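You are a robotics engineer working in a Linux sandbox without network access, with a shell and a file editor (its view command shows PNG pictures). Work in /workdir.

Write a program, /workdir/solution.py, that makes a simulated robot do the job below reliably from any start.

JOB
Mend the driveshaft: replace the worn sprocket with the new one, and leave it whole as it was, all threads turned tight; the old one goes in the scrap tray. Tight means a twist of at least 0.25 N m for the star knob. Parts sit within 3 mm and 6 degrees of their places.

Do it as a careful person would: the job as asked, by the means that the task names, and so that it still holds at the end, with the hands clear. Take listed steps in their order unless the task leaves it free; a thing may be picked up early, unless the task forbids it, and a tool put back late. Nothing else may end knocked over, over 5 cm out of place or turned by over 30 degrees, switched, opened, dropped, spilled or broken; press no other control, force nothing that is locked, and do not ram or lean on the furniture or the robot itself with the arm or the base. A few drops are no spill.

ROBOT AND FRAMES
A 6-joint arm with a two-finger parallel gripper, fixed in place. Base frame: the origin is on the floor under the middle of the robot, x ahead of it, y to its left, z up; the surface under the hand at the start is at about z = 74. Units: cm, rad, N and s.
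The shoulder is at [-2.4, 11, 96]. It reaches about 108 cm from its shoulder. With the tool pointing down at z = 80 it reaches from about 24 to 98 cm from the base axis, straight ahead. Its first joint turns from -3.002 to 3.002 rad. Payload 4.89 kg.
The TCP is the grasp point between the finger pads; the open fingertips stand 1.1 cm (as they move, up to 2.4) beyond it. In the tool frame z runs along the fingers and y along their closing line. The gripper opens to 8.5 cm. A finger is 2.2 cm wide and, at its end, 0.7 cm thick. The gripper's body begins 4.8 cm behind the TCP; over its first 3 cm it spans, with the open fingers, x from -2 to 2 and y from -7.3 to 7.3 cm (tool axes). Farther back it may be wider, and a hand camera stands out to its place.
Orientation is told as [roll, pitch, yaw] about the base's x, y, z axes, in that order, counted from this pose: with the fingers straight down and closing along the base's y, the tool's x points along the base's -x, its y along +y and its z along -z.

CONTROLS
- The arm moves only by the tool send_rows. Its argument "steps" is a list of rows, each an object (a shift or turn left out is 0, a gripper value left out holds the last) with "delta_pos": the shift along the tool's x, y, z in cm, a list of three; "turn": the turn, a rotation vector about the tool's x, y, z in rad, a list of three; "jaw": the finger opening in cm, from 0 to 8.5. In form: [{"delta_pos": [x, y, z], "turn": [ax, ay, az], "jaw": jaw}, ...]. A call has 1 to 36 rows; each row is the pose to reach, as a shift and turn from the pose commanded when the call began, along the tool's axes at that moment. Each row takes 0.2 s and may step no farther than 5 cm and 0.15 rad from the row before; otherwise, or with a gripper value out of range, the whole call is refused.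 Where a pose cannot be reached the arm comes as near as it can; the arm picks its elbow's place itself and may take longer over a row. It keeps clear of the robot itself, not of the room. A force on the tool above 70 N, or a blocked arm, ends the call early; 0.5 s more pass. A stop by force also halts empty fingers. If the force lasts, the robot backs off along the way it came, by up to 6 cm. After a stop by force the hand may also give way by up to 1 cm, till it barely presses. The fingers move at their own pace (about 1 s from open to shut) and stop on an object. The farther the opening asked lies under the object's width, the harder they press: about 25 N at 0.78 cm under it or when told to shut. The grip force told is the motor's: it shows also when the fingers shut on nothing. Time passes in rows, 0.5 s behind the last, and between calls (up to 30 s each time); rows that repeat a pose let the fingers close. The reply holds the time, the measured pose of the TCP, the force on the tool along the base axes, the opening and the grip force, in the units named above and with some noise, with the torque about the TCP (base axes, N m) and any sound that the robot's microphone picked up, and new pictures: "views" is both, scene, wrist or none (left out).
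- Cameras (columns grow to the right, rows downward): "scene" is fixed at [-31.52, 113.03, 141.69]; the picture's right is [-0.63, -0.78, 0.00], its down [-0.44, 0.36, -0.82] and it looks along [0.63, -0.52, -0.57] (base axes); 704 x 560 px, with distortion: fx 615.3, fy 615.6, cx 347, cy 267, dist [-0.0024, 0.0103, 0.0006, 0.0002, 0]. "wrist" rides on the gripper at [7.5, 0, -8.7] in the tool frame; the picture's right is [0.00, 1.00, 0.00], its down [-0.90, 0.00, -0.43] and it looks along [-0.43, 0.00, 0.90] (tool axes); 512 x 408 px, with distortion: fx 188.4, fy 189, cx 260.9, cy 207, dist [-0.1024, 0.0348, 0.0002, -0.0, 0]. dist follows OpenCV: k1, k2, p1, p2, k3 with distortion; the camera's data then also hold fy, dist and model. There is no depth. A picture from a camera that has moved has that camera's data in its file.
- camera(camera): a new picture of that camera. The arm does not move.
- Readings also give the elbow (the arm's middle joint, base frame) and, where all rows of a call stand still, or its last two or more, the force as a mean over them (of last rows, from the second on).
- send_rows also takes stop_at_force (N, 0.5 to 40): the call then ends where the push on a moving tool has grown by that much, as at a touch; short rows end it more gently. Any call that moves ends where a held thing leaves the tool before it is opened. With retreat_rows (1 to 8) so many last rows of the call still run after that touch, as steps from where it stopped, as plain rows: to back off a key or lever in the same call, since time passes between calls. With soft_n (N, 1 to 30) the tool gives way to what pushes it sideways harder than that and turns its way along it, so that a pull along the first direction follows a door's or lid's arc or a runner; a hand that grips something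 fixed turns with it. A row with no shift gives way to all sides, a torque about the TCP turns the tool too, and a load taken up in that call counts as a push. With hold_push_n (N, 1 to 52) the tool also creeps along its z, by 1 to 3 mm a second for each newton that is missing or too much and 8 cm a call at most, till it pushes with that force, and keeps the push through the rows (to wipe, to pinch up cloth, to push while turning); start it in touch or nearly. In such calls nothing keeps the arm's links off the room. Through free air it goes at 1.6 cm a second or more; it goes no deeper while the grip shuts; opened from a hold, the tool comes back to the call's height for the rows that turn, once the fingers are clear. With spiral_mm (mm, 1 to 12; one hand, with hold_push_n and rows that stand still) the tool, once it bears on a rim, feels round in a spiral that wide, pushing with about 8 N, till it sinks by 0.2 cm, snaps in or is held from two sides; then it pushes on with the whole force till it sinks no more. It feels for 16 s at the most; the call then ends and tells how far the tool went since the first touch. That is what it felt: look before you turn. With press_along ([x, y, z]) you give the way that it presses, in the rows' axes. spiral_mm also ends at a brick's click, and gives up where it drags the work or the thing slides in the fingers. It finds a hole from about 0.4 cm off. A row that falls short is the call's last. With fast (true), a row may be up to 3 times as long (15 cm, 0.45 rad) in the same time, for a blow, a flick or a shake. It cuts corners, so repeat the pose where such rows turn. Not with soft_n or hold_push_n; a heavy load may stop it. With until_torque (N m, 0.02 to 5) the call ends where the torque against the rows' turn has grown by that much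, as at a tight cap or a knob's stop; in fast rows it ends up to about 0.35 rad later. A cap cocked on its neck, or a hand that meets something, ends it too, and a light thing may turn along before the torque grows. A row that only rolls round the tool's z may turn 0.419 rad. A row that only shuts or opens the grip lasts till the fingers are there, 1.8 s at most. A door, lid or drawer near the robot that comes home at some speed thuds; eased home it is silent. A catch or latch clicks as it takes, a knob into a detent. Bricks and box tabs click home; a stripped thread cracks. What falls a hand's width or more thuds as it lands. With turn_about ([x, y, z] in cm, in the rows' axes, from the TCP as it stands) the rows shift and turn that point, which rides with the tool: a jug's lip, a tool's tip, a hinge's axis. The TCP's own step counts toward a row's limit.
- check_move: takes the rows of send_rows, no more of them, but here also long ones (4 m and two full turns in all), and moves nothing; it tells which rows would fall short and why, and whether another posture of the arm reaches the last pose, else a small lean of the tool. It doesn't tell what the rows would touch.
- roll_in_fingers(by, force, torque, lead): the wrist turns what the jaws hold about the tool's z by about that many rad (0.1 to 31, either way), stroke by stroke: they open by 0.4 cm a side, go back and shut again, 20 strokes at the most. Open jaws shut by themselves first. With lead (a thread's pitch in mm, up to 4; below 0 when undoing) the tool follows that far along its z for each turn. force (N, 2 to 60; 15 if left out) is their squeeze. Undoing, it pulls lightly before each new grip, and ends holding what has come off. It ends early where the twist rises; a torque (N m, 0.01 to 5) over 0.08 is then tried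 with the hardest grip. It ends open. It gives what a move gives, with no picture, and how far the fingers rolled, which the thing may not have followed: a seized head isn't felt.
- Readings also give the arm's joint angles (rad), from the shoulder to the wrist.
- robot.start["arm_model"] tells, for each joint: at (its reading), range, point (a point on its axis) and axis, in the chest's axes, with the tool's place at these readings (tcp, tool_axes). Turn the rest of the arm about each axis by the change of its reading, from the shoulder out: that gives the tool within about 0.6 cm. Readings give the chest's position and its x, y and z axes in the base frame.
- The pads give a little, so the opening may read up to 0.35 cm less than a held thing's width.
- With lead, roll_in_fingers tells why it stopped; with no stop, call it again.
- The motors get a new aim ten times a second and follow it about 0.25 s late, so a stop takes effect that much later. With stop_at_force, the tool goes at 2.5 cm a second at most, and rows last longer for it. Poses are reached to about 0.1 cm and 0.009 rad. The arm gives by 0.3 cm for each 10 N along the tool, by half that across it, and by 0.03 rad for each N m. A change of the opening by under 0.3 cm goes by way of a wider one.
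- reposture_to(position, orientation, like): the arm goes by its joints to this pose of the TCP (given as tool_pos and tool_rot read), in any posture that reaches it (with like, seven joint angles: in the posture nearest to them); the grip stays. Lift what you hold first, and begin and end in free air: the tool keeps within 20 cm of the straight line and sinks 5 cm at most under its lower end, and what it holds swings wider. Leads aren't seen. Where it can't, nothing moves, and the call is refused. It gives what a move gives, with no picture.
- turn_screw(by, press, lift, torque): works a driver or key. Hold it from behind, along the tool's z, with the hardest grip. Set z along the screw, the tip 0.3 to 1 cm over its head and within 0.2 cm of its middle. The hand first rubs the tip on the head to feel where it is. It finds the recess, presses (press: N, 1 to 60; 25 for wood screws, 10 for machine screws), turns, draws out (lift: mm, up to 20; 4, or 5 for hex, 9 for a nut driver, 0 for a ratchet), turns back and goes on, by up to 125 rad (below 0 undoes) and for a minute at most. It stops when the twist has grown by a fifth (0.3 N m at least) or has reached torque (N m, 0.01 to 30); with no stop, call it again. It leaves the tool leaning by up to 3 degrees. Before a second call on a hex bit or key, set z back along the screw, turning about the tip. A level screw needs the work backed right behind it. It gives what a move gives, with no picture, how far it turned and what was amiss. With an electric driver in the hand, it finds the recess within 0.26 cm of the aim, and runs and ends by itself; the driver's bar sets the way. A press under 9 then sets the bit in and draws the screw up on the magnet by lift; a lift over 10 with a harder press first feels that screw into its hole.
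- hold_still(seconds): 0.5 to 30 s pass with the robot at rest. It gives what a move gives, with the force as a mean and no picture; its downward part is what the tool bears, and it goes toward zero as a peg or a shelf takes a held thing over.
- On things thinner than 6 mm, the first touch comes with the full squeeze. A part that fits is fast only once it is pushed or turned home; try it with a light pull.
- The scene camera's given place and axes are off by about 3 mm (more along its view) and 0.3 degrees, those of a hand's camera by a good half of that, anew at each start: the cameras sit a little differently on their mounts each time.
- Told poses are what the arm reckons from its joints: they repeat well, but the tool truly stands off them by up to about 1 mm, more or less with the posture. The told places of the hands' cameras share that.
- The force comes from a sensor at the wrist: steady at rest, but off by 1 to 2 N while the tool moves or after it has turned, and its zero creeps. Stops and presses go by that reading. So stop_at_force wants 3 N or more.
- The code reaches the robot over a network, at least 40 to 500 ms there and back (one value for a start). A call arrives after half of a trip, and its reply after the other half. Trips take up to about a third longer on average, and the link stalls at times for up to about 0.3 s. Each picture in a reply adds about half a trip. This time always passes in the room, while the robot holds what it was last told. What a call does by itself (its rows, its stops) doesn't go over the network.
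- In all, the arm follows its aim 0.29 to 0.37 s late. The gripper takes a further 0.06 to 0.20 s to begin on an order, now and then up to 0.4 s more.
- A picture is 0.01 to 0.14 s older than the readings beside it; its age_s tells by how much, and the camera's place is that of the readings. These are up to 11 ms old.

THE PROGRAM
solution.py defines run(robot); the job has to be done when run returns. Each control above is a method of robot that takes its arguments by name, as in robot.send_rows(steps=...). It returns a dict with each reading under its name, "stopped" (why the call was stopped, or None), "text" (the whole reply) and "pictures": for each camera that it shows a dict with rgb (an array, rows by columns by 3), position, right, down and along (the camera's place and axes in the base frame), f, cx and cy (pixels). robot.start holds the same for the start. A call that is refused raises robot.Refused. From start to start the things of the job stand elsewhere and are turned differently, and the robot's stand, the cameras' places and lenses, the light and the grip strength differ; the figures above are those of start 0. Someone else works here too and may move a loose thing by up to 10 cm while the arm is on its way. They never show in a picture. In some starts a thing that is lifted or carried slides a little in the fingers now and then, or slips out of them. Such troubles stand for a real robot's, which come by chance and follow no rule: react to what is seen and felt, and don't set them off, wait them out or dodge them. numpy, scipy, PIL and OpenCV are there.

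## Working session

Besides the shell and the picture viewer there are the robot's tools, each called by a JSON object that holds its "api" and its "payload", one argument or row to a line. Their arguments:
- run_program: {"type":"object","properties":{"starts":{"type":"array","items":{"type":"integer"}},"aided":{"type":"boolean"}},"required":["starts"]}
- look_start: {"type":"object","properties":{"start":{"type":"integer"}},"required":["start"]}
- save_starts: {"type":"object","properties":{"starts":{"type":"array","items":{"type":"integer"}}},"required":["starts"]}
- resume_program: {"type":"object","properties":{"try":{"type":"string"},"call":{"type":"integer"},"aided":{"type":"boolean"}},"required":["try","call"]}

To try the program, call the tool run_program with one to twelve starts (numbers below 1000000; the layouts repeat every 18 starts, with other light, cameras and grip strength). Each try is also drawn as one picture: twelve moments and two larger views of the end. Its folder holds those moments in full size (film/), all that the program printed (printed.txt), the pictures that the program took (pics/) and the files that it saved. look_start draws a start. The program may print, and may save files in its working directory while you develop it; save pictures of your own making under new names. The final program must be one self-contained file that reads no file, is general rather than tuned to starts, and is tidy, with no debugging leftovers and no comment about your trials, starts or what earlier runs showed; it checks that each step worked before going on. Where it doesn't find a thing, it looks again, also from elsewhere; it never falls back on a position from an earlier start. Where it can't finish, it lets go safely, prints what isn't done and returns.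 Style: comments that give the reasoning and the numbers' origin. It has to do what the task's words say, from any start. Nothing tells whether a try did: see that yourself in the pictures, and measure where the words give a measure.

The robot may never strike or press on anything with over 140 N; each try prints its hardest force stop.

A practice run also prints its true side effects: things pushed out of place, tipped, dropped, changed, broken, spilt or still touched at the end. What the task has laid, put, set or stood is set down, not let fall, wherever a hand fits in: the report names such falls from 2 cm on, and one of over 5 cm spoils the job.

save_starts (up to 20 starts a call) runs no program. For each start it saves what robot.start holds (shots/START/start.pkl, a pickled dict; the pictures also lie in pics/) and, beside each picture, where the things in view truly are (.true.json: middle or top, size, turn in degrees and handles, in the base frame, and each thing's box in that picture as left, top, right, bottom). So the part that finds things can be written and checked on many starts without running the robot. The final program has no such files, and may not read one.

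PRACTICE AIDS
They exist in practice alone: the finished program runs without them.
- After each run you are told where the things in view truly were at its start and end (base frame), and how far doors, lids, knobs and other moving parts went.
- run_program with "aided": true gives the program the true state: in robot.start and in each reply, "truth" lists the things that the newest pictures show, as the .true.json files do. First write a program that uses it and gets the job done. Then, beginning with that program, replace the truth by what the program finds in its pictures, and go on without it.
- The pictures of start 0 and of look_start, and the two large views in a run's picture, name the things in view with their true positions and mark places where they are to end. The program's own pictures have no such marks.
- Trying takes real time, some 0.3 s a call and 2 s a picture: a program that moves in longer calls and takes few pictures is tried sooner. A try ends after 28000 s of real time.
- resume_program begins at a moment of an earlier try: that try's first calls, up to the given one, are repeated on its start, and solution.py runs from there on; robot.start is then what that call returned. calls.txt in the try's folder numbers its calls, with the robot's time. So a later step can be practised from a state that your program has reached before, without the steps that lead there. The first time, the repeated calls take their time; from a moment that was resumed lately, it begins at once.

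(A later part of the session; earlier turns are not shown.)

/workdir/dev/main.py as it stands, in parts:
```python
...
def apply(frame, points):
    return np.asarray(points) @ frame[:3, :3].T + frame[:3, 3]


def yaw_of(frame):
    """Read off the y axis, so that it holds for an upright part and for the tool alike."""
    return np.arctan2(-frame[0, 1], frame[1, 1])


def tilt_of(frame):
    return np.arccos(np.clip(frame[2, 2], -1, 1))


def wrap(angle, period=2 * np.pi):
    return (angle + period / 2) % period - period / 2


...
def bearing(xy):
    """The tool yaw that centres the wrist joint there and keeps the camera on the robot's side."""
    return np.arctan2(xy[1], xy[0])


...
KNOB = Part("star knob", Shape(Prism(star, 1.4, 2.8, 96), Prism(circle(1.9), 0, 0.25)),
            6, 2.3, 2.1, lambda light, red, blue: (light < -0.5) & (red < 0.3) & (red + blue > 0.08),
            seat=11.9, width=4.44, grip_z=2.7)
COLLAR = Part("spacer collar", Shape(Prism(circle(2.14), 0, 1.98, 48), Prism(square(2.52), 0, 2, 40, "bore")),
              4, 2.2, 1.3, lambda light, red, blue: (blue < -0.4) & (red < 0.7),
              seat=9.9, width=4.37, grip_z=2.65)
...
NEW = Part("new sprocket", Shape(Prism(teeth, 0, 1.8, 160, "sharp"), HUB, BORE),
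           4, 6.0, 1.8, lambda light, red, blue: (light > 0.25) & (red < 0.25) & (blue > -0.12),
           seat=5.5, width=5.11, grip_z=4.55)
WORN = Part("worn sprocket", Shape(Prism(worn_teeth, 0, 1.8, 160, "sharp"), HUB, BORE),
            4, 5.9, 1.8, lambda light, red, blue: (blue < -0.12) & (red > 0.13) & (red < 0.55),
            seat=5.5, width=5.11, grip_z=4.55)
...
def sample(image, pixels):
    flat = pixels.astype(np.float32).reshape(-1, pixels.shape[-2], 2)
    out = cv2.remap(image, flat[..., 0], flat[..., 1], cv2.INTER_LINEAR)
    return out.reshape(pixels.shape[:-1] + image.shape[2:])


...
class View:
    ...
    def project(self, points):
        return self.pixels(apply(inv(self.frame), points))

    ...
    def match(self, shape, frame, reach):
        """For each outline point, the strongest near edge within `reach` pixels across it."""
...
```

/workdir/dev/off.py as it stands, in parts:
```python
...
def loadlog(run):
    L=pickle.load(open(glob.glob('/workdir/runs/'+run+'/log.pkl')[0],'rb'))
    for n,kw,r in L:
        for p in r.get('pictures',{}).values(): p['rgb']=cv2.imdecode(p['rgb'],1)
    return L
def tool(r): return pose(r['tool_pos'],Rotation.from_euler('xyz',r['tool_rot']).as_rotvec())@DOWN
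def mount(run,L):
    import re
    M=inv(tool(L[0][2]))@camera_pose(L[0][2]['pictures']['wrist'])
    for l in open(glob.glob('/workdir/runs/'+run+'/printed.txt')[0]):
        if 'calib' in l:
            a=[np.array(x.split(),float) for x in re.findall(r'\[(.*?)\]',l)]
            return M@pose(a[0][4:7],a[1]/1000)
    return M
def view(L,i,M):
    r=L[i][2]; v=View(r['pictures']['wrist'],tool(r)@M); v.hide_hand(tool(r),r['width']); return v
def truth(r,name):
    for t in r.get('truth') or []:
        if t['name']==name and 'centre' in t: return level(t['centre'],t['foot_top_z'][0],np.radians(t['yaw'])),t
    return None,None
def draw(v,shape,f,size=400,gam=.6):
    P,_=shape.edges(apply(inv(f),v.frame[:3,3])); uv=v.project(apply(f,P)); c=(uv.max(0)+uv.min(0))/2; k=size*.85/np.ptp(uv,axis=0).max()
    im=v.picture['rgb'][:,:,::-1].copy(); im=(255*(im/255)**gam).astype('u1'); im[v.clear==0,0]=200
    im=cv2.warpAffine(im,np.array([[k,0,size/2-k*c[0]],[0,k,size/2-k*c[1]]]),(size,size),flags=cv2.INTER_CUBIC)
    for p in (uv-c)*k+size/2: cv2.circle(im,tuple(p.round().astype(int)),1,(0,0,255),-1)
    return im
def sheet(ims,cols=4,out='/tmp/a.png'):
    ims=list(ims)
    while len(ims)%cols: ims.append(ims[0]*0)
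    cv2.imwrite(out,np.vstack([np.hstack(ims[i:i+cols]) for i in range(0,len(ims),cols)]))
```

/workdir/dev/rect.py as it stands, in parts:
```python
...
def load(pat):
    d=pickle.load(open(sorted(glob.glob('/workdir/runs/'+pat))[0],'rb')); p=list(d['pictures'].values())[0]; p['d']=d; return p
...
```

{"api": "run_program", "payload": {
  "starts": [2,3,4,5,6,7,8,9,10,11,12,13],
  "aided": true
}}

```text
start 2: the program ran to its end; ended at 676 s after 361 calls; force stops 0; side effects: none; picture: runs/010_start2/film.png
truly, at the start (base frame, cm): new sprocket middle [59.8, 43.9, 76.2], turned -143.0 degrees; spacer collar middle [39.3, 60.4, 84.9], turned -45.0 degrees; star knob middle [39.3, 60.4, 87.3], turned -45.0 degrees; worn sprocket middle [39.3, 60.4, 81.7], turned -45.0 degrees; scrap tray top [18.4, 86.3, 74.4], turned -45.0 degrees
truly, at the end (base frame, cm): new sprocket middle [39.3, 60.4, 81.7], turned -136.0 degrees; spacer collar middle [39.3, 60.4, 84.9], turned -44.0 degrees; star knob middle [39.3, 60.4, 87.3], turned 46.0 degrees; worn sprocket middle [18.7, 85.8, 76.6], turned -13.0 degrees; scrap tray top [18.4, 86.3, 74.4], turned -45.0 degrees; leaflet middle [52.1, 94.3, 87.3], turned -41.0 degrees

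start 3: the program ran to its end; ended at 296 s after 133 calls; force stops 0; side effects: none; picture: runs/010_start3/film.png
truly, at the start (base frame, cm): new sprocket middle [70.8, 37.2, 76.2], turned -14.0 degrees; spacer collar middle [46.3, 53.4, 84.9], turned -45.0 degrees; star knob middle [46.3, 53.4, 87.3], turned -45.0 degrees; worn sprocket middle [46.3, 53.4, 81.7], turned -45.0 degrees; scrap tray top [25.5, 79.2, 74.4], turned -45.0 degrees
truly, at the end (base frame, cm): new sprocket middle [70.8, 37.2, 76.2], turned -14.0 degrees; spacer collar middle [46.3, 53.4, 84.9], turned -45.0 degrees; star knob middle [35.6, 41.4, 75.4], turned 106.0 degrees; worn sprocket middle [46.3, 53.4, 81.7], turned -45.0 degrees; scrap tray top [25.5, 79.2, 74.4], turned -45.0 degrees

start 4: the program ran to its end; ended at 344 s after 166 calls; force stops 0; side effects: none; picture: runs/010_start4/film.png
truly, at the start (base frame, cm): new sprocket middle [70.8, 54.5, 76.2], turned -113.0 degrees; spacer collar middle [53.4, 67.5, 84.9], turned -45.0 degrees; star knob middle [53.4, 67.5, 87.3], turned -45.0 degrees; worn sprocket middle [53.4, 67.5, 81.7], turned -45.0 degrees; scrap tray top [32.5, 93.3, 74.4], turned -45.0 degrees
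truly, at the end (base frame, cm): new sprocket middle [70.8, 54.5, 76.2], turned -113.0 degrees; spacer collar middle [51.5, 49.0, 75.0], turned -46.0 degrees; star knob middle [42.9, 55.0, 75.4], turned 112.0 degrees; worn sprocket middle [53.4, 67.5, 81.7], turned -45.0 degrees; scrap tray top [32.5, 93.3, 74.4], turned -45.0 degrees; leaflet middle [73.6, 88.7, 87.3], turned -36.0 degrees

start 5: the program ran to its end; ended at 297 s after 132 calls; force stops 0; side effects: drive worn was dropped, not set down; picture: runs/010_start5/film.png
truly, at the start (base frame, cm): new sprocket middle [60.8, 65.2, 76.2], turned 22.0 degrees; spacer collar middle [39.3, 67.5, 84.9], turned -45.0 degrees; star knob middle [39.3, 67.5, 87.3], turned -45.0 degrees; worn sprocket middle [39.3, 67.5, 81.7], turned -45.0 degrees; scrap tray top [18.4, 93.3, 74.4], turned -45.0 degrees
truly, at the end (base frame, cm): new sprocket middle [60.8, 65.2, 76.2], turned 22.0 degrees; spacer collar middle [39.8, 49.5, 75.0], turned -39.0 degrees; star knob middle [30.2, 53.9, 75.4], turned 61.0 degrees; worn sprocket middle [21.0, 89.7, 78.0], turned -16.0 degrees; scrap tray top [18.4, 93.3, 74.4], turned -45.0 degrees; scrap tray middle [18.4, 93.3, 75.5], turned -45.0 degrees; leaflet middle [44.3, 98.7, 87.3], turned -44.0 degrees

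start 6: the program ran to its end; ended at 293 s after 126 calls; force stops 0; side effects: none; picture: runs/010_start6/film.png
truly, at the start (base frame, cm): new sprocket middle [63.0, 42.9, 76.2], turned 126.0 degrees; spacer collar middle [46.3, 53.4, 84.9], turned -45.0 degrees; star knob middle [46.3, 53.4, 87.3], turned -45.0 degrees; worn sprocket middle [46.3, 53.4, 81.7], turned -45.0 degrees; scrap tray top [25.5, 79.2, 74.4], turned -45.0 degrees
truly, at the end (base frame, cm): new sprocket middle [63.0, 42.9, 76.2], turned 126.0 degrees; spacer collar middle [46.3, 53.4, 84.9], turned -45.0 degrees; star knob middle [34.0, 41.7, 75.4], turned 106.0 degrees; worn sprocket middle [46.3, 53.4, 81.7], turned -45.0 degrees; scrap tray top [25.5, 79.2, 74.4], turned -45.0 degrees

start 7: the program ran to its end; ended at 320 s after 127 calls; force stops 0; side effects: none; picture: runs/010_start7/film.png
truly, at the start (base frame, cm): new sprocket middle [49.4, 35.8, 76.2], turned 13.0 degrees; spacer collar middle [49.9, 64.0, 84.9], turned -45.0 degrees; star knob middle [49.9, 64.0, 87.3], turned -45.0 degrees; worn sprocket middle [49.9, 64.0, 81.7], turned -45.0 degrees; scrap tray top [29.0, 89.8, 74.4], turned -45.0 degrees
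truly, at the end (base frame, cm): new sprocket middle [49.4, 35.8, 76.2], turned 13.0 degrees; spacer collar middle [49.9, 64.0, 84.9], turned -45.0 degrees; star knob middle [20.5, 65.1, 76.2], turned -26.0 degrees; worn sprocket middle [49.9, 64.0, 81.7], turned -45.0 degrees; scrap tray top [29.0, 89.8, 74.4], turned -45.0 degrees

start 8: the program ran to its end; ended at 705 s after 384 calls; force stops 0; side effects: none; picture: runs/010_start8/film.png
truly, at the start (base frame, cm): new sprocket middle [67.7, 41.4, 76.2], turned -51.0 degrees; spacer collar middle [53.4, 60.4, 84.9], turned -45.0 degrees; star knob middle [53.4, 60.4, 87.3], turned -45.0 degrees; worn sprocket middle [53.4, 60.4, 81.7], turned -45.0 degrees; scrap tray top [32.5, 86.3, 74.4], turned -45.0 degrees
truly, at the end (base frame, cm): new sprocket middle [53.4, 60.4, 81.7], turned -45.0 degrees; spacer collar middle [53.4, 60.5, 84.9], turned -45.0 degrees; star knob middle [53.4, 60.4, 87.3], turned 99.0 degrees; worn sprocket middle [32.5, 85.7, 76.6], turned -21.0 degrees; scrap tray top [32.5, 86.3, 74.4], turned -45.0 degrees; leaflet middle [77.4, 79.9, 87.3], turned -34.0 degrees

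start 9: the program ran to its end; ended at 713 s after 353 calls; force stops 0; side effects: none; picture: runs/010_start9/film.png
truly, at the start (base frame, cm): new sprocket middle [65.6, 42.6, 76.2], turned 47.0 degrees; spacer collar middle [39.3, 60.4, 84.9], turned -45.0 degrees; star knob middle [39.3, 60.4, 87.3], turned -45.0 degrees; worn sprocket middle [39.3, 60.4, 81.7], turned -45.0 degrees; scrap tray top [18.4, 86.3, 74.4], turned -45.0 degrees
truly, at the end (base frame, cm): new sprocket middle [39.3, 60.4, 81.7], turned 45.0 degrees; spacer collar middle [39.3, 60.5, 84.9], turned -45.0 degrees; star knob middle [39.3, 60.4, 87.3], turned 50.0 degrees; worn sprocket middle [19.0, 85.3, 76.6], turned -12.0 degrees; scrap tray top [18.4, 86.3, 74.4], turned -45.0 degrees; leaflet middle [59.8, 83.5, 87.3], turned -54.0 degrees

start 10: the program ran to its end; ended at 318 s after 161 calls; force stops 0; side effects: drive worn was dropped, not set down; picture: runs/010_start10/film.png
truly, at the start (base frame, cm): new sprocket middle [47.3, 46.3, 76.2], turned -104.0 degrees; spacer collar middle [49.9, 71.1, 84.9], turned -45.0 degrees; star knob middle [49.9, 71.1, 87.3], turned -45.0 degrees; worn sprocket middle [49.9, 71.1, 81.7], turned -45.0 degrees; scrap tray top [29.0, 96.9, 74.4], turned -45.0 degrees
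truly, at the end (base frame, cm): new sprocket middle [47.3, 46.3, 76.2], turned -104.0 degrees; spacer collar middle [32.3, 67.5, 75.0], turned -26.0 degrees; star knob middle [37.0, 57.3, 75.4], turned 117.0 degrees; worn sprocket middle [39.3, 83.2, 76.2], turned -32.0 degrees; scrap tray top [29.0, 96.9, 74.4], turned -45.0 degrees; scrap tray middle [29.0, 96.9, 75.5], turned -45.0 degrees; leaflet middle [64.9, 94.9, 87.3], turned -51.0 degrees

start 11: the program ran to its end; ended at 704 s after 372 calls; force stops 0; side effects: none; picture: runs/010_start11/film.png
truly, at the start (base frame, cm): new sprocket middle [66.5, 57.2, 76.2], turned -145.0 degrees; spacer collar middle [46.3, 60.5, 84.9], turned -45.0 degrees; star knob middle [46.3, 60.5, 87.3], turned -45.0 degrees; worn sprocket middle [46.3, 60.5, 81.7], turned -45.0 degrees; scrap tray top [25.5, 86.3, 74.4], turned -45.0 degrees
truly, at the end (base frame, cm): new sprocket middle [46.3, 60.4, 81.7], turned -135.0 degrees; spacer collar middle [46.4, 60.5, 84.9], turned -45.0 degrees; star knob middle [46.3, 60.5, 87.3], turned 106.0 degrees; worn sprocket middle [25.5, 86.7, 76.6], turned -16.0 degrees; scrap tray top [25.5, 86.3, 74.4], turned -45.0 degrees; leaflet middle [56.0, 93.5, 87.3], turned -57.0 degrees

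start 12: the program ran to its end; ended at 285 s after 127 calls; force stops 0; side effects: none; picture: runs/010_start12/film.png
truly, at the start (base frame, cm): new sprocket middle [64.8, 35.7, 76.2], turned 107.0 degrees; spacer collar middle [46.3, 53.4, 84.9], turned -45.0 degrees; star knob middle [46.3, 53.4, 87.3], turned -45.0 degrees; worn sprocket middle [46.3, 53.4, 81.7], turned -45.0 degrees; scrap tray top [25.5, 79.2, 74.4], turned -45.0 degrees
truly, at the end (base frame, cm): new sprocket middle [64.8, 35.7, 76.2], turned 107.0 degrees; spacer collar middle [46.3, 53.4, 84.9], turned -45.0 degrees; star knob middle [35.8, 40.7, 75.4], turned 109.0 degrees; worn sprocket middle [46.3, 53.4, 81.7], turned -45.0 degrees; scrap tray top [25.5, 79.2, 74.4], turned -45.0 degrees

start 13: the program ran to its end; ended at 793 s after 368 calls; force stops 0; side effects: none; picture: runs/010_start13/film.png
truly, at the start (base frame, cm): new sprocket middle [64.4, 40.6, 76.2], turned 99.0 degrees; spacer collar middle [53.4, 60.5, 84.9], turned -45.0 degrees; star knob middle [53.4, 60.5, 87.3], turned -45.0 degrees; worn sprocket middle [53.4, 60.5, 81.7], turned -45.0 degrees; scrap tray top [32.5, 86.3, 74.4], turned -45.0 degrees
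truly, at the end (base frame, cm): new sprocket middle [53.4, 60.4, 81.7], turned 135.0 degrees; spacer collar middle [53.4, 60.5, 84.9], turned -45.0 degrees; star knob middle [53.4, 60.5, 87.3], turned 100.0 degrees; worn sprocket middle [32.6, 85.5, 76.6], turned -21.0 degrees; scrap tray top [32.5, 86.3, 74.4], turned -45.0 degrees; leaflet middle [73.2, 76.7, 87.3], turned -56.0 degrees
```

```bash
cd /workdir; for s in 2 3 4 5 6 7 8 9 10 11 12 13; do echo == $s; grep -v '^#\|^   \|^cpu' runs/010_start$s/printed.txt | cut -c1-90 | uniq -c| head -8; done; for s in 3 ; do echo == $s; grep -A200 'unscrew>lift' runs/010_start$s/printed.txt | grep -v '^#' | head -30| cut -c1-200; done
```

```text
== 2
      1 The star knob is tight with 0.40 N m.
      1 The drive shaft is mended.
== 3
      1 Stopped: the star knob could not be set down. Not done: set the star knob aside; set the s
== 4
      1 Trying again: the spacer collar slipped out of the fingers.
      1 Trying again: the worn sprocket slipped out of the fingers.
      1 Stopped: the worn sprocket was not found. Not done: put the worn sprocket in the scrap tra
== 5
      1 Stopped: the arm does not reach [18.5 93.  92.9]. Not done: put the worn sprocket in the s
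== 6
      1 Stopped: the star knob could not be set down. Not done: set the star knob aside; set the s
== 7
      1 Stopped: the star knob could not be set down. Not done: set the star knob aside; set the s
== 8
      1 The star knob is tight with 0.41 N m.
      1 The drive shaft is mended.
== 9
      1 The star knob is tight with 0.45 N m.
      1 The drive shaft is mended.
== 10
      1 Stopped: the arm does not reach [29.4 96.6 93. ]. Not done: put the worn sprocket in the s
== 11
      1 The star knob is tight with 0.47 N m.
      1 The drive shaft is mended.
== 12
      1 Stopped: the star knob could not be set down. Not done: set the star knob aside; set the s
== 13
      1 Trying again: the new sprocket slipped out of the fingers.
      1 The star knob is tight with 0.47 N m.
      1 The drive shaft is mended.
== 3
    fit star knob set_down>measure_held>search_held>refine score 0.76 [35.35 41.32 88.35] y49.6 t0.3 | true [35.3, 41.3, 89.9] foot 88.4 y110.0 t0
    fit star knob set_down>measure_held>search_held>refine score 0.79 [35.25 41.36 79.42] y50.0 t0.5 | true [35.2, 41.3, 81.0] foot 79.5 y110.0 t0
    fit star knob set_down>measure_held>search_held>refine score 0.78 [34.71 40.6  74.77] y50.8 t0.5 | true [35.3, 41.3, 75.5] foot 74.0 y109.0 t0
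    fit star knob set_down>measure_held>search_held>refine score 0.80 [35.39 41.32 87.55] y49.8 t0.5 | true [35.3, 41.3, 89.0] foot 87.6 y110.0 t1
    fit star knob set_down>measure_held>search_held>refine score 0.78 [35.29 41.35 79.46] y49.8 t0.2 | true [35.2, 41.3, 81.0] foot 79.6 y110.0 t0
    fit star knob set_down>measure_held>search_held>refine score 0.78 [34.53 40.48 74.94] y49.8 t0.5 | true [35.2, 41.3, 75.5] foot 74.0 y110.0 t0
    fit star knob set_down>measure_held>search_held>refine score 0.75 [35.06 41.09 87.73] y49.7 t6.0 | true [35.3, 41.4, 88.9] foot 87.4 y110.0 t0
    fit star knob set_down>measure_held>search_held>refine score 0.74 [35.26 41.24 79.52] y49.0 t0.3 | true [35.5, 41.4, 80.7] foot 79.0 y110.0 t6
    fit star knob set_down>measure_held>search_held>refine score 0.81 [34.82 40.72 75.03] y50.4 t0.2 | true [35.5, 41.6, 75.6] foot 73.9 y110.0 t6
    fit star knob set_down>measure_held>search_held>refine score 0.76 [35.08 41.07 87.74] y49.2 t5.3 | true [35.3, 41.3, 89.0] foot 87.5 y110.0 t0
    fit star knob set_down>measure_held>search_held>refine score 0.78 [35.29 41.33 79.52] y48.7 t0.2 | true [35.5, 41.5, 80.8] foot 79.0 y110.0 t5
    fit star knob set_down>measure_held>search_held>refine score 0.76 [34.87 40.79 74.93] y49.5 t0.1 | true [35.5, 41.5, 75.6] foot 73.9 y110.0 t6
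Stopped: the star knob could not be set down. Not done: set the star knob aside; set the spacer collar aside; put the worn sprocket in the scrap tray; fit the new sprocket; fit the spacer collar; star
cpu 8
                                                                                                                                                                                                        
```

```bash
cd /workdir && cat > dev/held.py <<'E'
import sys; sys.path.insert(0,'/workdir/dev')
from off import *
import re
PARTS=(KNOB,COLLAR,WORN,NEW)
def held_cases(pats):
    for pat in pats:
      for d in sorted(glob.glob('/workdir/runs/'+pat)):
        run=d.split('/')[-1]; L=loadlog(run); M=mount(run,L)
        who={int(m[1]):m[2] for l in open(d+'/printed.txt') for m in [re.match(r'#(\d+) (\S+)',l)] if m}
        for i,(n,kw,r) in enumerate(L):
            if 'wrist' in r.get('pictures',{}) and r.get('grasp_force',0)>10:
                T=tool(r)
                for p in PARTS:
                    f,t=truth(r,p.name)
                    if f is None or abs(r['width']-p.width)>.2: continue
                    c=apply(inv(T),t['centre'])
                    h={KNOB:2.9,COLLAR:2}.get(p,4.4)
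                    if norm(c-(0,0,p.grip_z-h/2))<1.6: yield run,i,who.get(i,''),p,view(L,i,M),T,c,t,h,r; break
if __name__=='__main__':
    last=None
    for run,i,w,p,v,T,c,t,h,r in held_cases(sys.argv[1:]):
        c=c-(0,0,p.grip_z-h/2)
        if last is None or last[0]!=(run,p) or norm(c-last[1])>.17:
            if norm(c)>.17 or last and last[0]==(run,p): print(run,i,p.name,c,'tilt',t['tilt'],'tooltilt %.0f'%np.degrees(np.pi-tilt_of(T)),'dyaw %.0f'%wrap(t['yaw']-np.degrees(yaw_of(T)),360/p.fold),'z %.1f'%T[2,3],w[:22],r['grasp_force'])
            last=((run,p),c)
E
python3 dev/held.py '009*' '010*'; for s in 4 13; do grep -B7 -A6 'slipped' runs/010_start$s/printed.txt | cut -c1-210; done
```

```text
009_start1 108 spacer collar [0.02 0.03 0.55] tilt 0 tooltilt 0 dyaw -0 z 91.0 park>look_past>look>lo 35.6
009_start1 134 worn sprocket [0.02 0.11 0.36] tilt 0 tooltilt 0 dyaw 0 z 92.8 find>look_past>look>lo 36.3
009_start1 209 star knob [0.01 0.02 0.38] tilt 0 tooltilt 0 dyaw -0 z 91.1 start_thread>measure_h 36.2
009_start2 82 star knob [-0.01 -0.07  0.53] tilt 1 tooltilt 0 dyaw -0 z 91.2 park>look_past>look>lo 42.9
010_start12 83 star knob [0.1  0.   0.43] tilt 0 tooltilt 0 dyaw 0 z 91.2 park>look_past>look>lo 24.6
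010_start13 151 worn sprocket [ 0.01 -0.05  0.95] tilt 0 tooltilt 0 dyaw -0 z 79.9 set_down>measure_held> 27.8
010_start13 185 new sprocket [-0.02 -0.04  0.45] tilt 0 tooltilt 0 dyaw 1 z 92.9 slide_on>measure_held> 27.8
010_start8 85 star knob [-0.02 -0.    0.31] tilt 0 tooltilt 0 dyaw 0 z 82.3 set_down>measure_held> 37.5
#103 take>approach>look>look t236 [53.47, 67.51, 86.57] [0.0, -0.002, 0.787] F [0.3, 0.1, 0.6] Tz -0.02 w 8.51 0.0  
    fit spacer collar take>approach>recognise>refine score 0.91 [53.4  67.55 83.9 ] y45.1 t0.0 | true [53.4, 67.5, 84.9] foot 83.9 y-45.0 t0
#104 take>approach>settle>move t238 [53.37, 67.53, 86.58] [0.0, -0.002, 0.789] F [0.1, 0.0, 0.2] Tz -0.01 w 8.51 0.0  
#105 take>close_on>jaw t240 [53.38, 67.52, 86.59] [0.0, -0.002, 0.792] F [0.4, -0.6, 0.5] Tz -0.01 w 4.36 24.3  
#106 take>lift>move>move t242 [53.34, 67.54, 91.04] [0.0, -0.002, 0.792] F [-0.2, 0.1, -2.0] Tz -0.02 w 4.36 25.2  
#107 carry>go_over>move>move t245 [51.98, 49.08, 91.08] [0.002, 0.0, 0.761] F [0.1, 0.5, -0.1] Tz -0.02 w 2.79 0.0 STOP stopped in row 7: the held thing left the tool; the commanded pose is now the measured one
#108 carry>go_over>move>twist t246 [51.97, 49.11, 91.06] [0.002, 0.0, 0.761] F [-0.1, 0.5, -0.2] Tz -0.02 w 2.79 0.0  
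Trying again: the spacer collar slipped out of the fingers.
#109 jaw t248 [51.97, 49.11, 91.06] [0.002, 0.0, 0.761] F [-0.1, 0.5, 0.2] Tz -0.02 w 8.51 0.0  
#110 take>go_over>move>move t249 [51.98, 49.11, 92.94] [0.002, 0.0, 0.761] F [-0.1, 0.2, -0.2] Tz -0.02 w 8.51 0.0  
#111 take>go_over>move>move t250 [51.98, 49.1, 93.08] [0.002, 0.0, 0.761] F [-0.1, 0.2, -0.3] Tz -0.02 w 8.51 0.0  
#112 find>look_past>look>look t251 [51.98, 49.1, 93.07] [0.002, 0.0, 0.761] F [-0.1, 0.2, -0.5] Tz -0.02 w 8.51 0.1  
    fit spacer collar take>find>recognise>refine score 0.12 [52.07 49.03 88.37] y41.1 t0.2 | true [51.6, 52.2, 75.0] foot 74.0 y-35.0 t0
    search spacer collar find>recognise>spot>search score 0.94 [51.56 52.14 74.  ] y54.4 t0.0 | true [51.6, 52.2, 75.0] foot 74.0 y-35.0 t0
--
    fit worn sprocket take>approach>recognise>refine score 0.66 [53.38 67.53 79.5 ] y44.9 t0.0 | true [53.4, 67.5, 81.7] foot 79.5 y-45.0 t0
#142 take>approach>move>move t296 [53.38, 67.53, 84.03] [0.0, 0.005, 0.782] F [-0.1, 0.2, -0.1] Tz 0.0 w 8.51 0.0  
#143 take>approach>look>look t297 [53.38, 67.53, 84.05] [0.0, 0.005, 0.782] F [0.0, 0.1, 0.0] Tz 0.01 w 8.51 0.1  
    fit worn sprocket take>approach>recognise>refine score 0.55 [53.39 67.53 79.5 ] y44.9 t0.0 | true [53.4, 67.5, 81.7] foot 79.5 y-45.0 t0
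#144 take>close_on>jaw t300 [53.38, 67.53, 84.05] [0.0, 0.005, 0.782] F [0.0, -0.2, 0.3] Tz 0.01 w 5.13 25.3  
#145 take>lift>move>move t302 [53.35, 67.55, 88.9] [0.0, 0.005, 0.782] F [0.1, 0.1, -0.4] Tz -0.02 w 3.52 0.1 STOP stopped in row 12: the held thing left the tool; the commanded pose is now the measured one 
#146 take>lift>move>twist t304 [53.35, 67.55, 88.91] [0.0, 0.005, 0.782] F [0.3, 0.1, -0.6] Tz -0.01 w 3.52 0.1  
Trying again: the worn sprocket slipped out of the fingers.
#147 jaw t306 [53.35, 67.55, 88.91] [0.0, 0.005, 0.782] F [0.1, 0.2, -0.7] Tz -0.01 w 8.51 0.1  
#148 take>go_over>move>move t307 [53.34, 67.53, 93.01] [0.0, 0.005, 0.782] F [0.2, 0.3, -1.0] Tz -0.03 w 8.51 0.1  
#149 take>go_over>move>move t308 [53.34, 67.53, 93.02] [0.0, 0.005, 0.901] F [0.8, 0.1, -1.0] Tz -0.04 w 8.51 0.1  
#150 find>look_past>look>look t309 [53.34, 67.53, 93.02] [0.0, 0.005, 0.901] F [0.6, 0.0, -0.9] Tz -0.03 w 8.51 0.1  
    fit worn sprocket take>find>recognise>refine score -0.01 [53.36 67.56 84.36] y44.8 t0.0 | true [53.4, 67.5, 81.7] foot 79.5 y-45.0 t0
    search worn sprocket find>recognise>spot>search score 0.27 [55.24 70.73 74.  ] y58.1 t0.0 | true [53.4, 67.5, 81.7] foot 79.5 y-45.0 t0
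    fit new sprocket take>approach>recognise>refine score 0.88 [64.35 40.57 74.  ] y8.7 t0.0 | true [64.4, 40.6, 76.2] foot 74.0 y99.0 t0
#164 take>approach>settle>move t384 [64.25, 40.55, 78.5] [-0.002, -0.002, 0.147] F [-0.2, 0.1, 0.4] Tz 0.0 w 8.47 0.1  
#165 take>approach>settle>move t386 [64.41, 40.55, 78.63] [0.003, 0.003, 0.154] F [-0.5, 0.5, -0.1] Tz -0.01 w 8.47 0.0  
#166 take>approach>settle>move t387 [64.39, 40.55, 78.52] [0.003, 0.003, 0.156] F [0.2, 0.3, -0.1] Tz 0.01 w 8.47 0.0  
#167 take>close_on>jaw t389 [64.38, 40.55, 78.53] [0.003, 0.003, 0.156] F [-0.5, 0.3, 0.0] Tz 0.03 w 5.11 27.4  
#168 take>lift>move>move t392 [64.34, 40.6, 91.21] [0.003, 0.003, 0.156] F [-0.2, -0.2, 0.6] Tz 0.0 w 3.51 0.0 STOP stopped in row 8: the held thing left the tool; the commanded pose is now the measured one 
#169 take>lift>move>twist t393 [64.32, 40.6, 91.12] [0.003, 0.003, 0.156] F [-0.2, -0.1, 0.5] Tz 0.0 w 3.51 0.0  
Trying again: the new sprocket slipped out of the fingers.
#170 jaw t395 [64.32, 40.6, 91.12] [0.003, 0.003, 0.156] F [-0.2, -0.3, 0.5] Tz 0.0 w 8.47 0.0  
#171 take>go_over>move>move t396 [64.32, 40.6, 93.0] [0.003, 0.003, 0.156] F [-0.2, -0.1, -0.5] Tz 0.0 w 8.47 0.1  
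#172 take>go_over>move>move t398 [64.3, 40.6, 93.01] [-0.001, 0.0, 0.562] F [-0.7, -0.3, 0.4] Tz 0.01 w 8.47 0.1  
#173 find>look_past>look>look t400 [64.3, 40.61, 93.01] [-0.002, 0.0, 0.56] F [-0.8, -0.4, 0.5] Tz 0.01 w 8.47 0.1  
    fit new sprocket take>find>recognise>refine score 0.03 [64.25 40.77 86.59] y11.5 t0.0 | true [64.3, 40.6, 76.2] foot 74.0 y99.0 t0
    search new sprocket find>recognise>spot>search score 0.93 [64.28 40.55 74.  ] y8.8 t0.0 | true [64.3, 40.6, 76.2] foot 74.0 y99.0 t0
```

```bash
cd /workdir && grep -B3 'Stopped' runs/010_start{5,10}/printed.txt | cut -c1-330; cat > /tmp/w.py <<'E'
import sys; sys.path.insert(0,'dev')
from off import *
import json
L=loadlog('010_start13'); print(json.dumps(L[0][2]['arm_model'],default=lambda a:np.array(a).tolist()))
print(L[168][2].keys()); print(L[168][2]['text']); print(L[169][2]['text'][-200:])
for s in range(18):
    T=json.load(open(glob.glob(f'shots/{s}/pics/*scene*.true.json')[0])); T=T if isinstance(T,list) else T.get('things',T)
    print(s,[(t['name'][:5],round(float(norm(t['centre'][:2])),1),round(np.degrees(bearing(t['centre'])))) for t in T if 'centre' in t and t['name'][:3] in('new','scr','wor','lea')])
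E
python3 /tmp/w.py; grep -A200 'unscrew>lift' runs/010_start7/printed.txt | grep -v 'look' | head -24| cut -c1-200
```

```text
runs/010_start5/printed.txt-#128 take>close_on>jaw t286 [39.27, 67.53, 84.05] [-0.004, 0.0, 0.783] F [-0.9, 1.0, 0.2] Tz 0.0 w 5.13 44.2  
runs/010_start5/printed.txt-#129 take>lift>move>move t291 [39.29, 67.52, 92.94] [-0.004, 0.0, 0.783] F [0.5, -0.4, -3.2] Tz -0.02 w 5.13 43.4  
runs/010_start5/printed.txt-#130 carry>go_over>move>move t294 [22.03, 88.62, 93.0] [0.003, -0.011, 1.271] F [0.0, -0.5, -1.6] Tz -0.03 w 5.13 43.9  EXTRA ['out of reach, approached as far as the arm can: row 10 (row 10: joint 3 at its end (1 is at the shoulder); short by 1.1 cm and 0.017 rad)']
runs/010_start5/printed.txt:Stopped: the arm does not reach [18.5 93.  92.9]. Not done: put the worn sprocket in the scrap tray; fit the new sprocket; fit the spacer collar; start the star knob on its thread; tighten the star knob.
--
runs/010_start10/printed.txt-#157 take>close_on>jaw t309 [49.86, 71.09, 84.09] [-0.002, -0.002, 0.782] F [-0.1, -0.2, 0.0] Tz -0.02 w 5.12 39.8  
runs/010_start10/printed.txt-#158 take>lift>move>move t313 [49.86, 71.08, 92.96] [-0.002, 0.0, 0.782] F [0.0, 0.8, -2.4] Tz -0.02 w 5.12 39.4  
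runs/010_start10/printed.txt-#159 carry>go_over>move>move t315 [39.51, 83.66, 92.91] [-0.002, -0.007, 1.03] F [0.3, 0.2, -2.2] Tz 0.0 w 5.12 39.5  EXTRA ['out of reach, approached as far as the arm can: row 7 (row 7: joint 3 at its end (1 is at the shoulder); short by 2.0 cm and 0.035 rad)']
runs/010_start10/printed.txt:Stopped: the arm does not reach [29.4 96.6 93. ]. Not done: put the worn sprocket in the scrap tray; fit the new sprocket; fit the spacer collar; start the star knob on its thread; tighten the star knob.
{"at": [0.13195, -0.20508, 0.0, 1.90014, 1.69559, 1.57097, 0.13142], "range": [[-2.96706, 2.96706], [-1.65806, 1.95477], [0.0, 0.0], [0.03491, 2.86234], [-1.15192, 4.76475], [-2.96706, 2.96706], [-3.05433, 3.05433]], "point": [[6.0, 0.0, 0.0], [4.19, 13.68, 0.0], [4.19, 13.68, 0.0], [-2.68, -0.44, 41.61], [35.89, 4.67, 36.76], [34.22, 17.26, 36.76], [44.13, 18.57, 26.76]], "axis": [[0.0, 0.0, 1.0], [-0.1315, 0.9913, 0.0], [0.0, 0.0, 0.0], [-0.1315, 0.9913, 0.0], [0.1315, -0.9913, 0.0], [-0.9913, -0.1315, -0.0006], [0.0006, -0.0002, -1.0]], "slides": [false, false, false, false, false, false, false], "tcp": [44.14, 18.57, 12.56], "tool_axes": [[-1.0, -0.0005, -0.0006], [-0.0005, 1.0, -0.0002], [0.0006, -0.0002, -1.0]]}
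dict_keys(['stopped', 'text', 't', 'tool_pos', 'tool_rot', 'contact_force', 'ft_torque', 'width', 'grasp_force', 'joint angles', 'elbow', "joints allow a turn about the tool's z of", 'chest position', 'chest axes', 'stopped in row 8', 'truth', 'pictures'])
t: 391.6
tool_pos: [64.34, 40.6, 91.21]
tool_rot: [0.003, 0.003, 0.156]
contact_force: [-0.2, -0.2, 0.6]
ft_torque: [0.06, -0.03, 0.0]
width: 3.51
grasp_force: 0.0
joint angles: [0.417, 0.599, 0.0, 1.384, 1.981, 1.566, 0.262]
elbow: [27.6, 10.3, 131.1]
joints allow a turn about the tool's z of: [2.793, -3.316]
chest position: [-0.02, -0.02, 95.99]
chest axes: [[1.0, 0.0, 0.0002], [0.0, 1.0, 0.0001], [-0.0002, -0.0001, 1.0]]
stopped in row 8: the held thing left the tool; the commanded pose is now the measured one
force: 0.0
joint angles: [0.417, 0.599, 0.0, 1.386, 1.981, 1.566, 0.262]
elbow: [27.6, 10.3, 131.1]
chest position: [-0.0, -0.01, 95.99]
chest axes: [[1.0, 0.0, 0.0], [0.0, 1.0, 0.0], [0.0, 0.0, 1.0]]
0 [('new s', 56.6, 50), ('worn ', 72.1, 57)]
1 [('new s', 62.6, 39), ('worn ', 67.2, 58)]
2 [('new s', 74.2, 36), ('worn ', 72.1, 57)]
3 [('new s', 80.0, 28), ('worn ', 70.7, 49)]
4 [('new s', 89.3, 38), ('worn ', 86.1, 52)]
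5 [('new s', 89.1, 47), ('worn ', 78.1, 60)]
6 [('new s', 76.2, 34), ('worn ', 70.7, 49)]
7 [('new s', 61.0, 36), ('worn ', 81.2, 52)]
8 [('new s', 79.4, 31), ('worn ', 80.6, 49)]
9 [('new s', 78.2, 33), ('worn ', 72.1, 57)]
10 [('new s', 66.2, 44), ('worn ', 86.9, 55)]
11 [('new s', 87.7, 41), ('worn ', 76.2, 53)]
12 [('new s', 74.0, 29), ('worn ', 70.7, 49)]
13 [('new s', 76.1, 32), ('worn ', 80.7, 49)]
14 [('new s', 85.8, 39), ('worn ', 76.1, 53)]
15 [('new s', 53.3, 46), ('worn ', 72.1, 57)]
16 [('new s', 70.1, 33), ('worn ', 80.6, 49)]
17 [('new s', 72.2, 36), ('worn ', 76.1, 53)]
#83 unscrew>lift>move>move t232 [49.78, 63.93, 91.17] [0.003, 0.002, -2.864] F [0.8, -0.3, -0.8] Tz -0.02 w 4.44 27.7  
#84 carry>go_over>move>move t238 [39.8, 51.47, 91.2] [0.0, -0.002, 0.916] F [0.3, -2.5, -4.0] Tz 0.02 w 4.44 28.2  
#86 carry>go_over>move>move t241 [39.8, 51.47, 91.18] [0.0, -0.002, 0.91] F [0.6, -2.2, -4.2] Tz 0.02 w 4.44 28.0  
    fit star knob set_down>measure_held>search_held>refine score 0.72 [39.12 50.56 89.42] y52.2 t6.3 | true [39.9, 51.5, 90.0] foot 88.5 y112.0 t1
#88 park>set_down>move>move t244 [40.32, 52.17, 81.31] [0.003, -0.107, 0.908] F [0.1, -3.0, -3.2] Tz 0.03 w 4.44 27.6  
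    fit star knob set_down>measure_held>search_held>refine score 0.72 [40.25 52.09 78.85] y51.6 t0.0 | true [40.4, 52.3, 80.1] foot 78.3 y112.0 t6
#90 park>set_down>move>move t249 [39.91, 51.59, 77.48] [0.003, -0.105, 0.918] F [0.3, 0.2, -0.5] Tz 0.02 w 4.44 28.3  
#91 park>set_down>move>move t251 [39.83, 51.57, 76.84] [0.003, -0.105, 0.918] F [-0.5, -1.1, -0.3] Tz 0.01 w 4.44 28.5 STOP stopped in row 7: the force on the tool changed by as much as was asked; the
#92 park>set_down>move>twist t252 [39.83, 51.57, 76.84] [0.004, -0.105, 0.916] F [-0.2, -0.5, 0.2] Tz 0.0 w 4.44 28.1  
    fit star knob set_down>measure_held>search_held>refine score 0.79 [39.23 50.81 75.  ] y51.6 t0.1 | true [40.0, 51.7, 75.6] foot 73.9 y112.0 t6
#94 set_down>lift>move>move t256 [39.8, 51.52, 90.25] [0.004, -0.105, 0.916] F [-0.4, 0.2, -0.5] Tz -0.03 w 4.44 27.7  
#95 carry>go_over>move>move t258 [39.82, 51.44, 90.25] [0.0, -0.003, 0.918] F [-0.7, -0.4, -1.5] Tz 0.0 w 4.44 27.9  
#97 carry>go_over>move>move t260 [39.83, 51.46, 90.28] [0.0, -0.003, 0.918] F [-0.3, -0.8, -1.7] Tz 0.0 w 4.44 28.2  
    fit star knob set_down>measure_held>search_held>refine score 0.77 [38.47 49.71 89.51] y51.7 t19.6 | true [39.9, 51.5, 89.1] foot 87.6 y112.0 t1
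#99 park>set_down>move>move t264 [40.91, 52.92, 80.93] [0.003, -0.344, 0.916] F [-0.7, 0.0, -0.5] Tz -0.03 w 4.44 27.8  
    fit star knob set_down>measure_held>search_held>refine score 0.75 [39.   50.48 79.96] y51.3 t13.7 | true [41.2, 53.2, 79.8] foot 77.3 y114.0 t20
#101 park>set_down>move>move t268 [41.41, 53.6, 77.24] [0.002, -0.558, 0.921] F [-0.2, 0.0, 1.5] Tz -0.02 w 4.44 27.9 STOP stopped in row 9: the force on the tool changed by as much as was asked; the 
#102 park>set_down>move>twist t270 [41.39, 53.58, 77.24] [0.002, -0.557, 0.922] F [-0.6, -0.2, 1.0] Tz -0.04 w 4.44 27.7  
    fit star knob set_down>measure_held>search_held>refine score 0.54 [39.78 51.51 77.03] y53.5 t8.3 | true [41.9, 54.1, 76.2] foot 73.3 y116.0 t32
#104 set_down>lift>move>move t273 [41.38, 53.52, 88.58] [0.002, -0.557, 0.922] F [-0.4, -0.9, -0.5] Tz 0.01 w 4.44 27.9  
#105 carry>go_over>move>move t276 [39.82, 51.43, 88.65] [-0.002, 0.0, 0.914] F [0.9, -0.6, -1.1] Tz -0.01 w 4.44 27.7  
#107 carry>go_over>move>move t278 [37.28, 48.52, 88.59] [0.003, 0.005, 0.914] F [0.3, -0.4, -1.7] Tz -0.01 w 4.44 27.9  
    fit star knob set_down>measure_held>search_held>refine score 0.70 [35.58 46.35 88.71] y52.3 t47.2 | true [37.4, 48.6, 87.4] foot 85.9 y112.0 t0
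#109 park>set_down>move>move t283 [38.52, 50.04, 81.49] [-0.002, -0.819, 0.913] F [-1.6, -0.1, 0.5] Tz -0.13 w 4.44 28.0  
```

View /workdir/runs/010_start13/film.png

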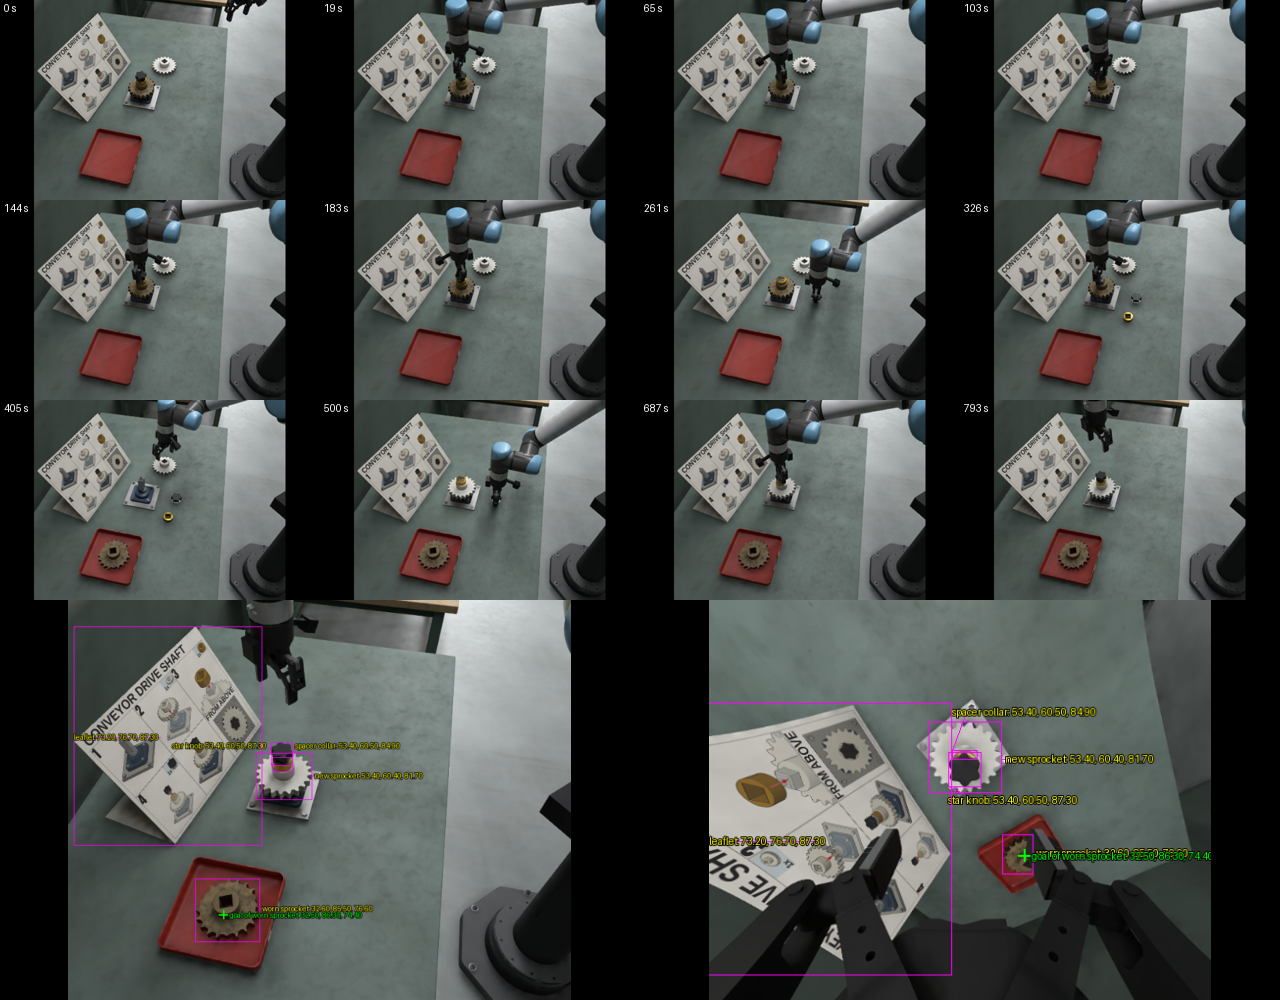

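```bash
cd /workdir && cat > /tmp/w.py <<'E'
import sys; sys.path.insert(0,'dev')
from off import *
for part in (KNOB,COLLAR):
  C=[]
  for d in sorted(glob.glob('runs/010*')):
    run=d.split('/')[-1]; L=loadlog(run); M=mount(run,L)
    for i,(n,kw,r) in enumerate(L):
        if 'wrist' in r.get('pictures',{}) and 'tool_pos' in r:
            f,t=truth(r,part.name)
            if f is None or t['tilt']>1: continue
            v=view(L,i,M); e=v.frame[:3,3]-t['centre']; el=np.degrees(np.arcsin(e[2]/norm(e)))
            if sample(v.clear,v.project(apply(f,part.shape.hull))).mean()>.97 and norm(e)<22: C.append((el,run,i,v,f))
  C.sort(key=lambda c:c[0]); print([(round(c[0]),c[1],c[2]) for c in C[:8]])
  if part is KNOB: ims=[]
  ims+=[draw(c[3],part.shape,c[4],400,.45) for c in C[:8 if part is KNOB else 4]]
sheet(ims)
E
sed -i 's/size\*.85/size*.72/' dev/off.py; python3 /tmp/w.py; ls runs/010_start7/film
```

```text
[(40, '010_start11', 142), (41, '010_start4', 132), (42, '010_start8', 206), (42, '010_start5', 113), (42, '010_start2', 185), (42, '010_start8', 148), (43, '010_start2', 121), (43, '010_start13', 204)]
[(53, '010_start10', 130), (54, '010_start11', 130), (54, '010_start11', 207), (54, '010_start4', 117), (54, '010_start11', 223), (54, '010_start5', 98), (54, '010_start13', 114), (54, '010_start13', 204)]
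00_0s.png
01_14s.png
02_31s.png
03_51s.png
04_68s.png
05_97s.png
06_127s.png
07_162s.png
08_192s.png
09_229s.png
10_271s.png
11_320s.png
```

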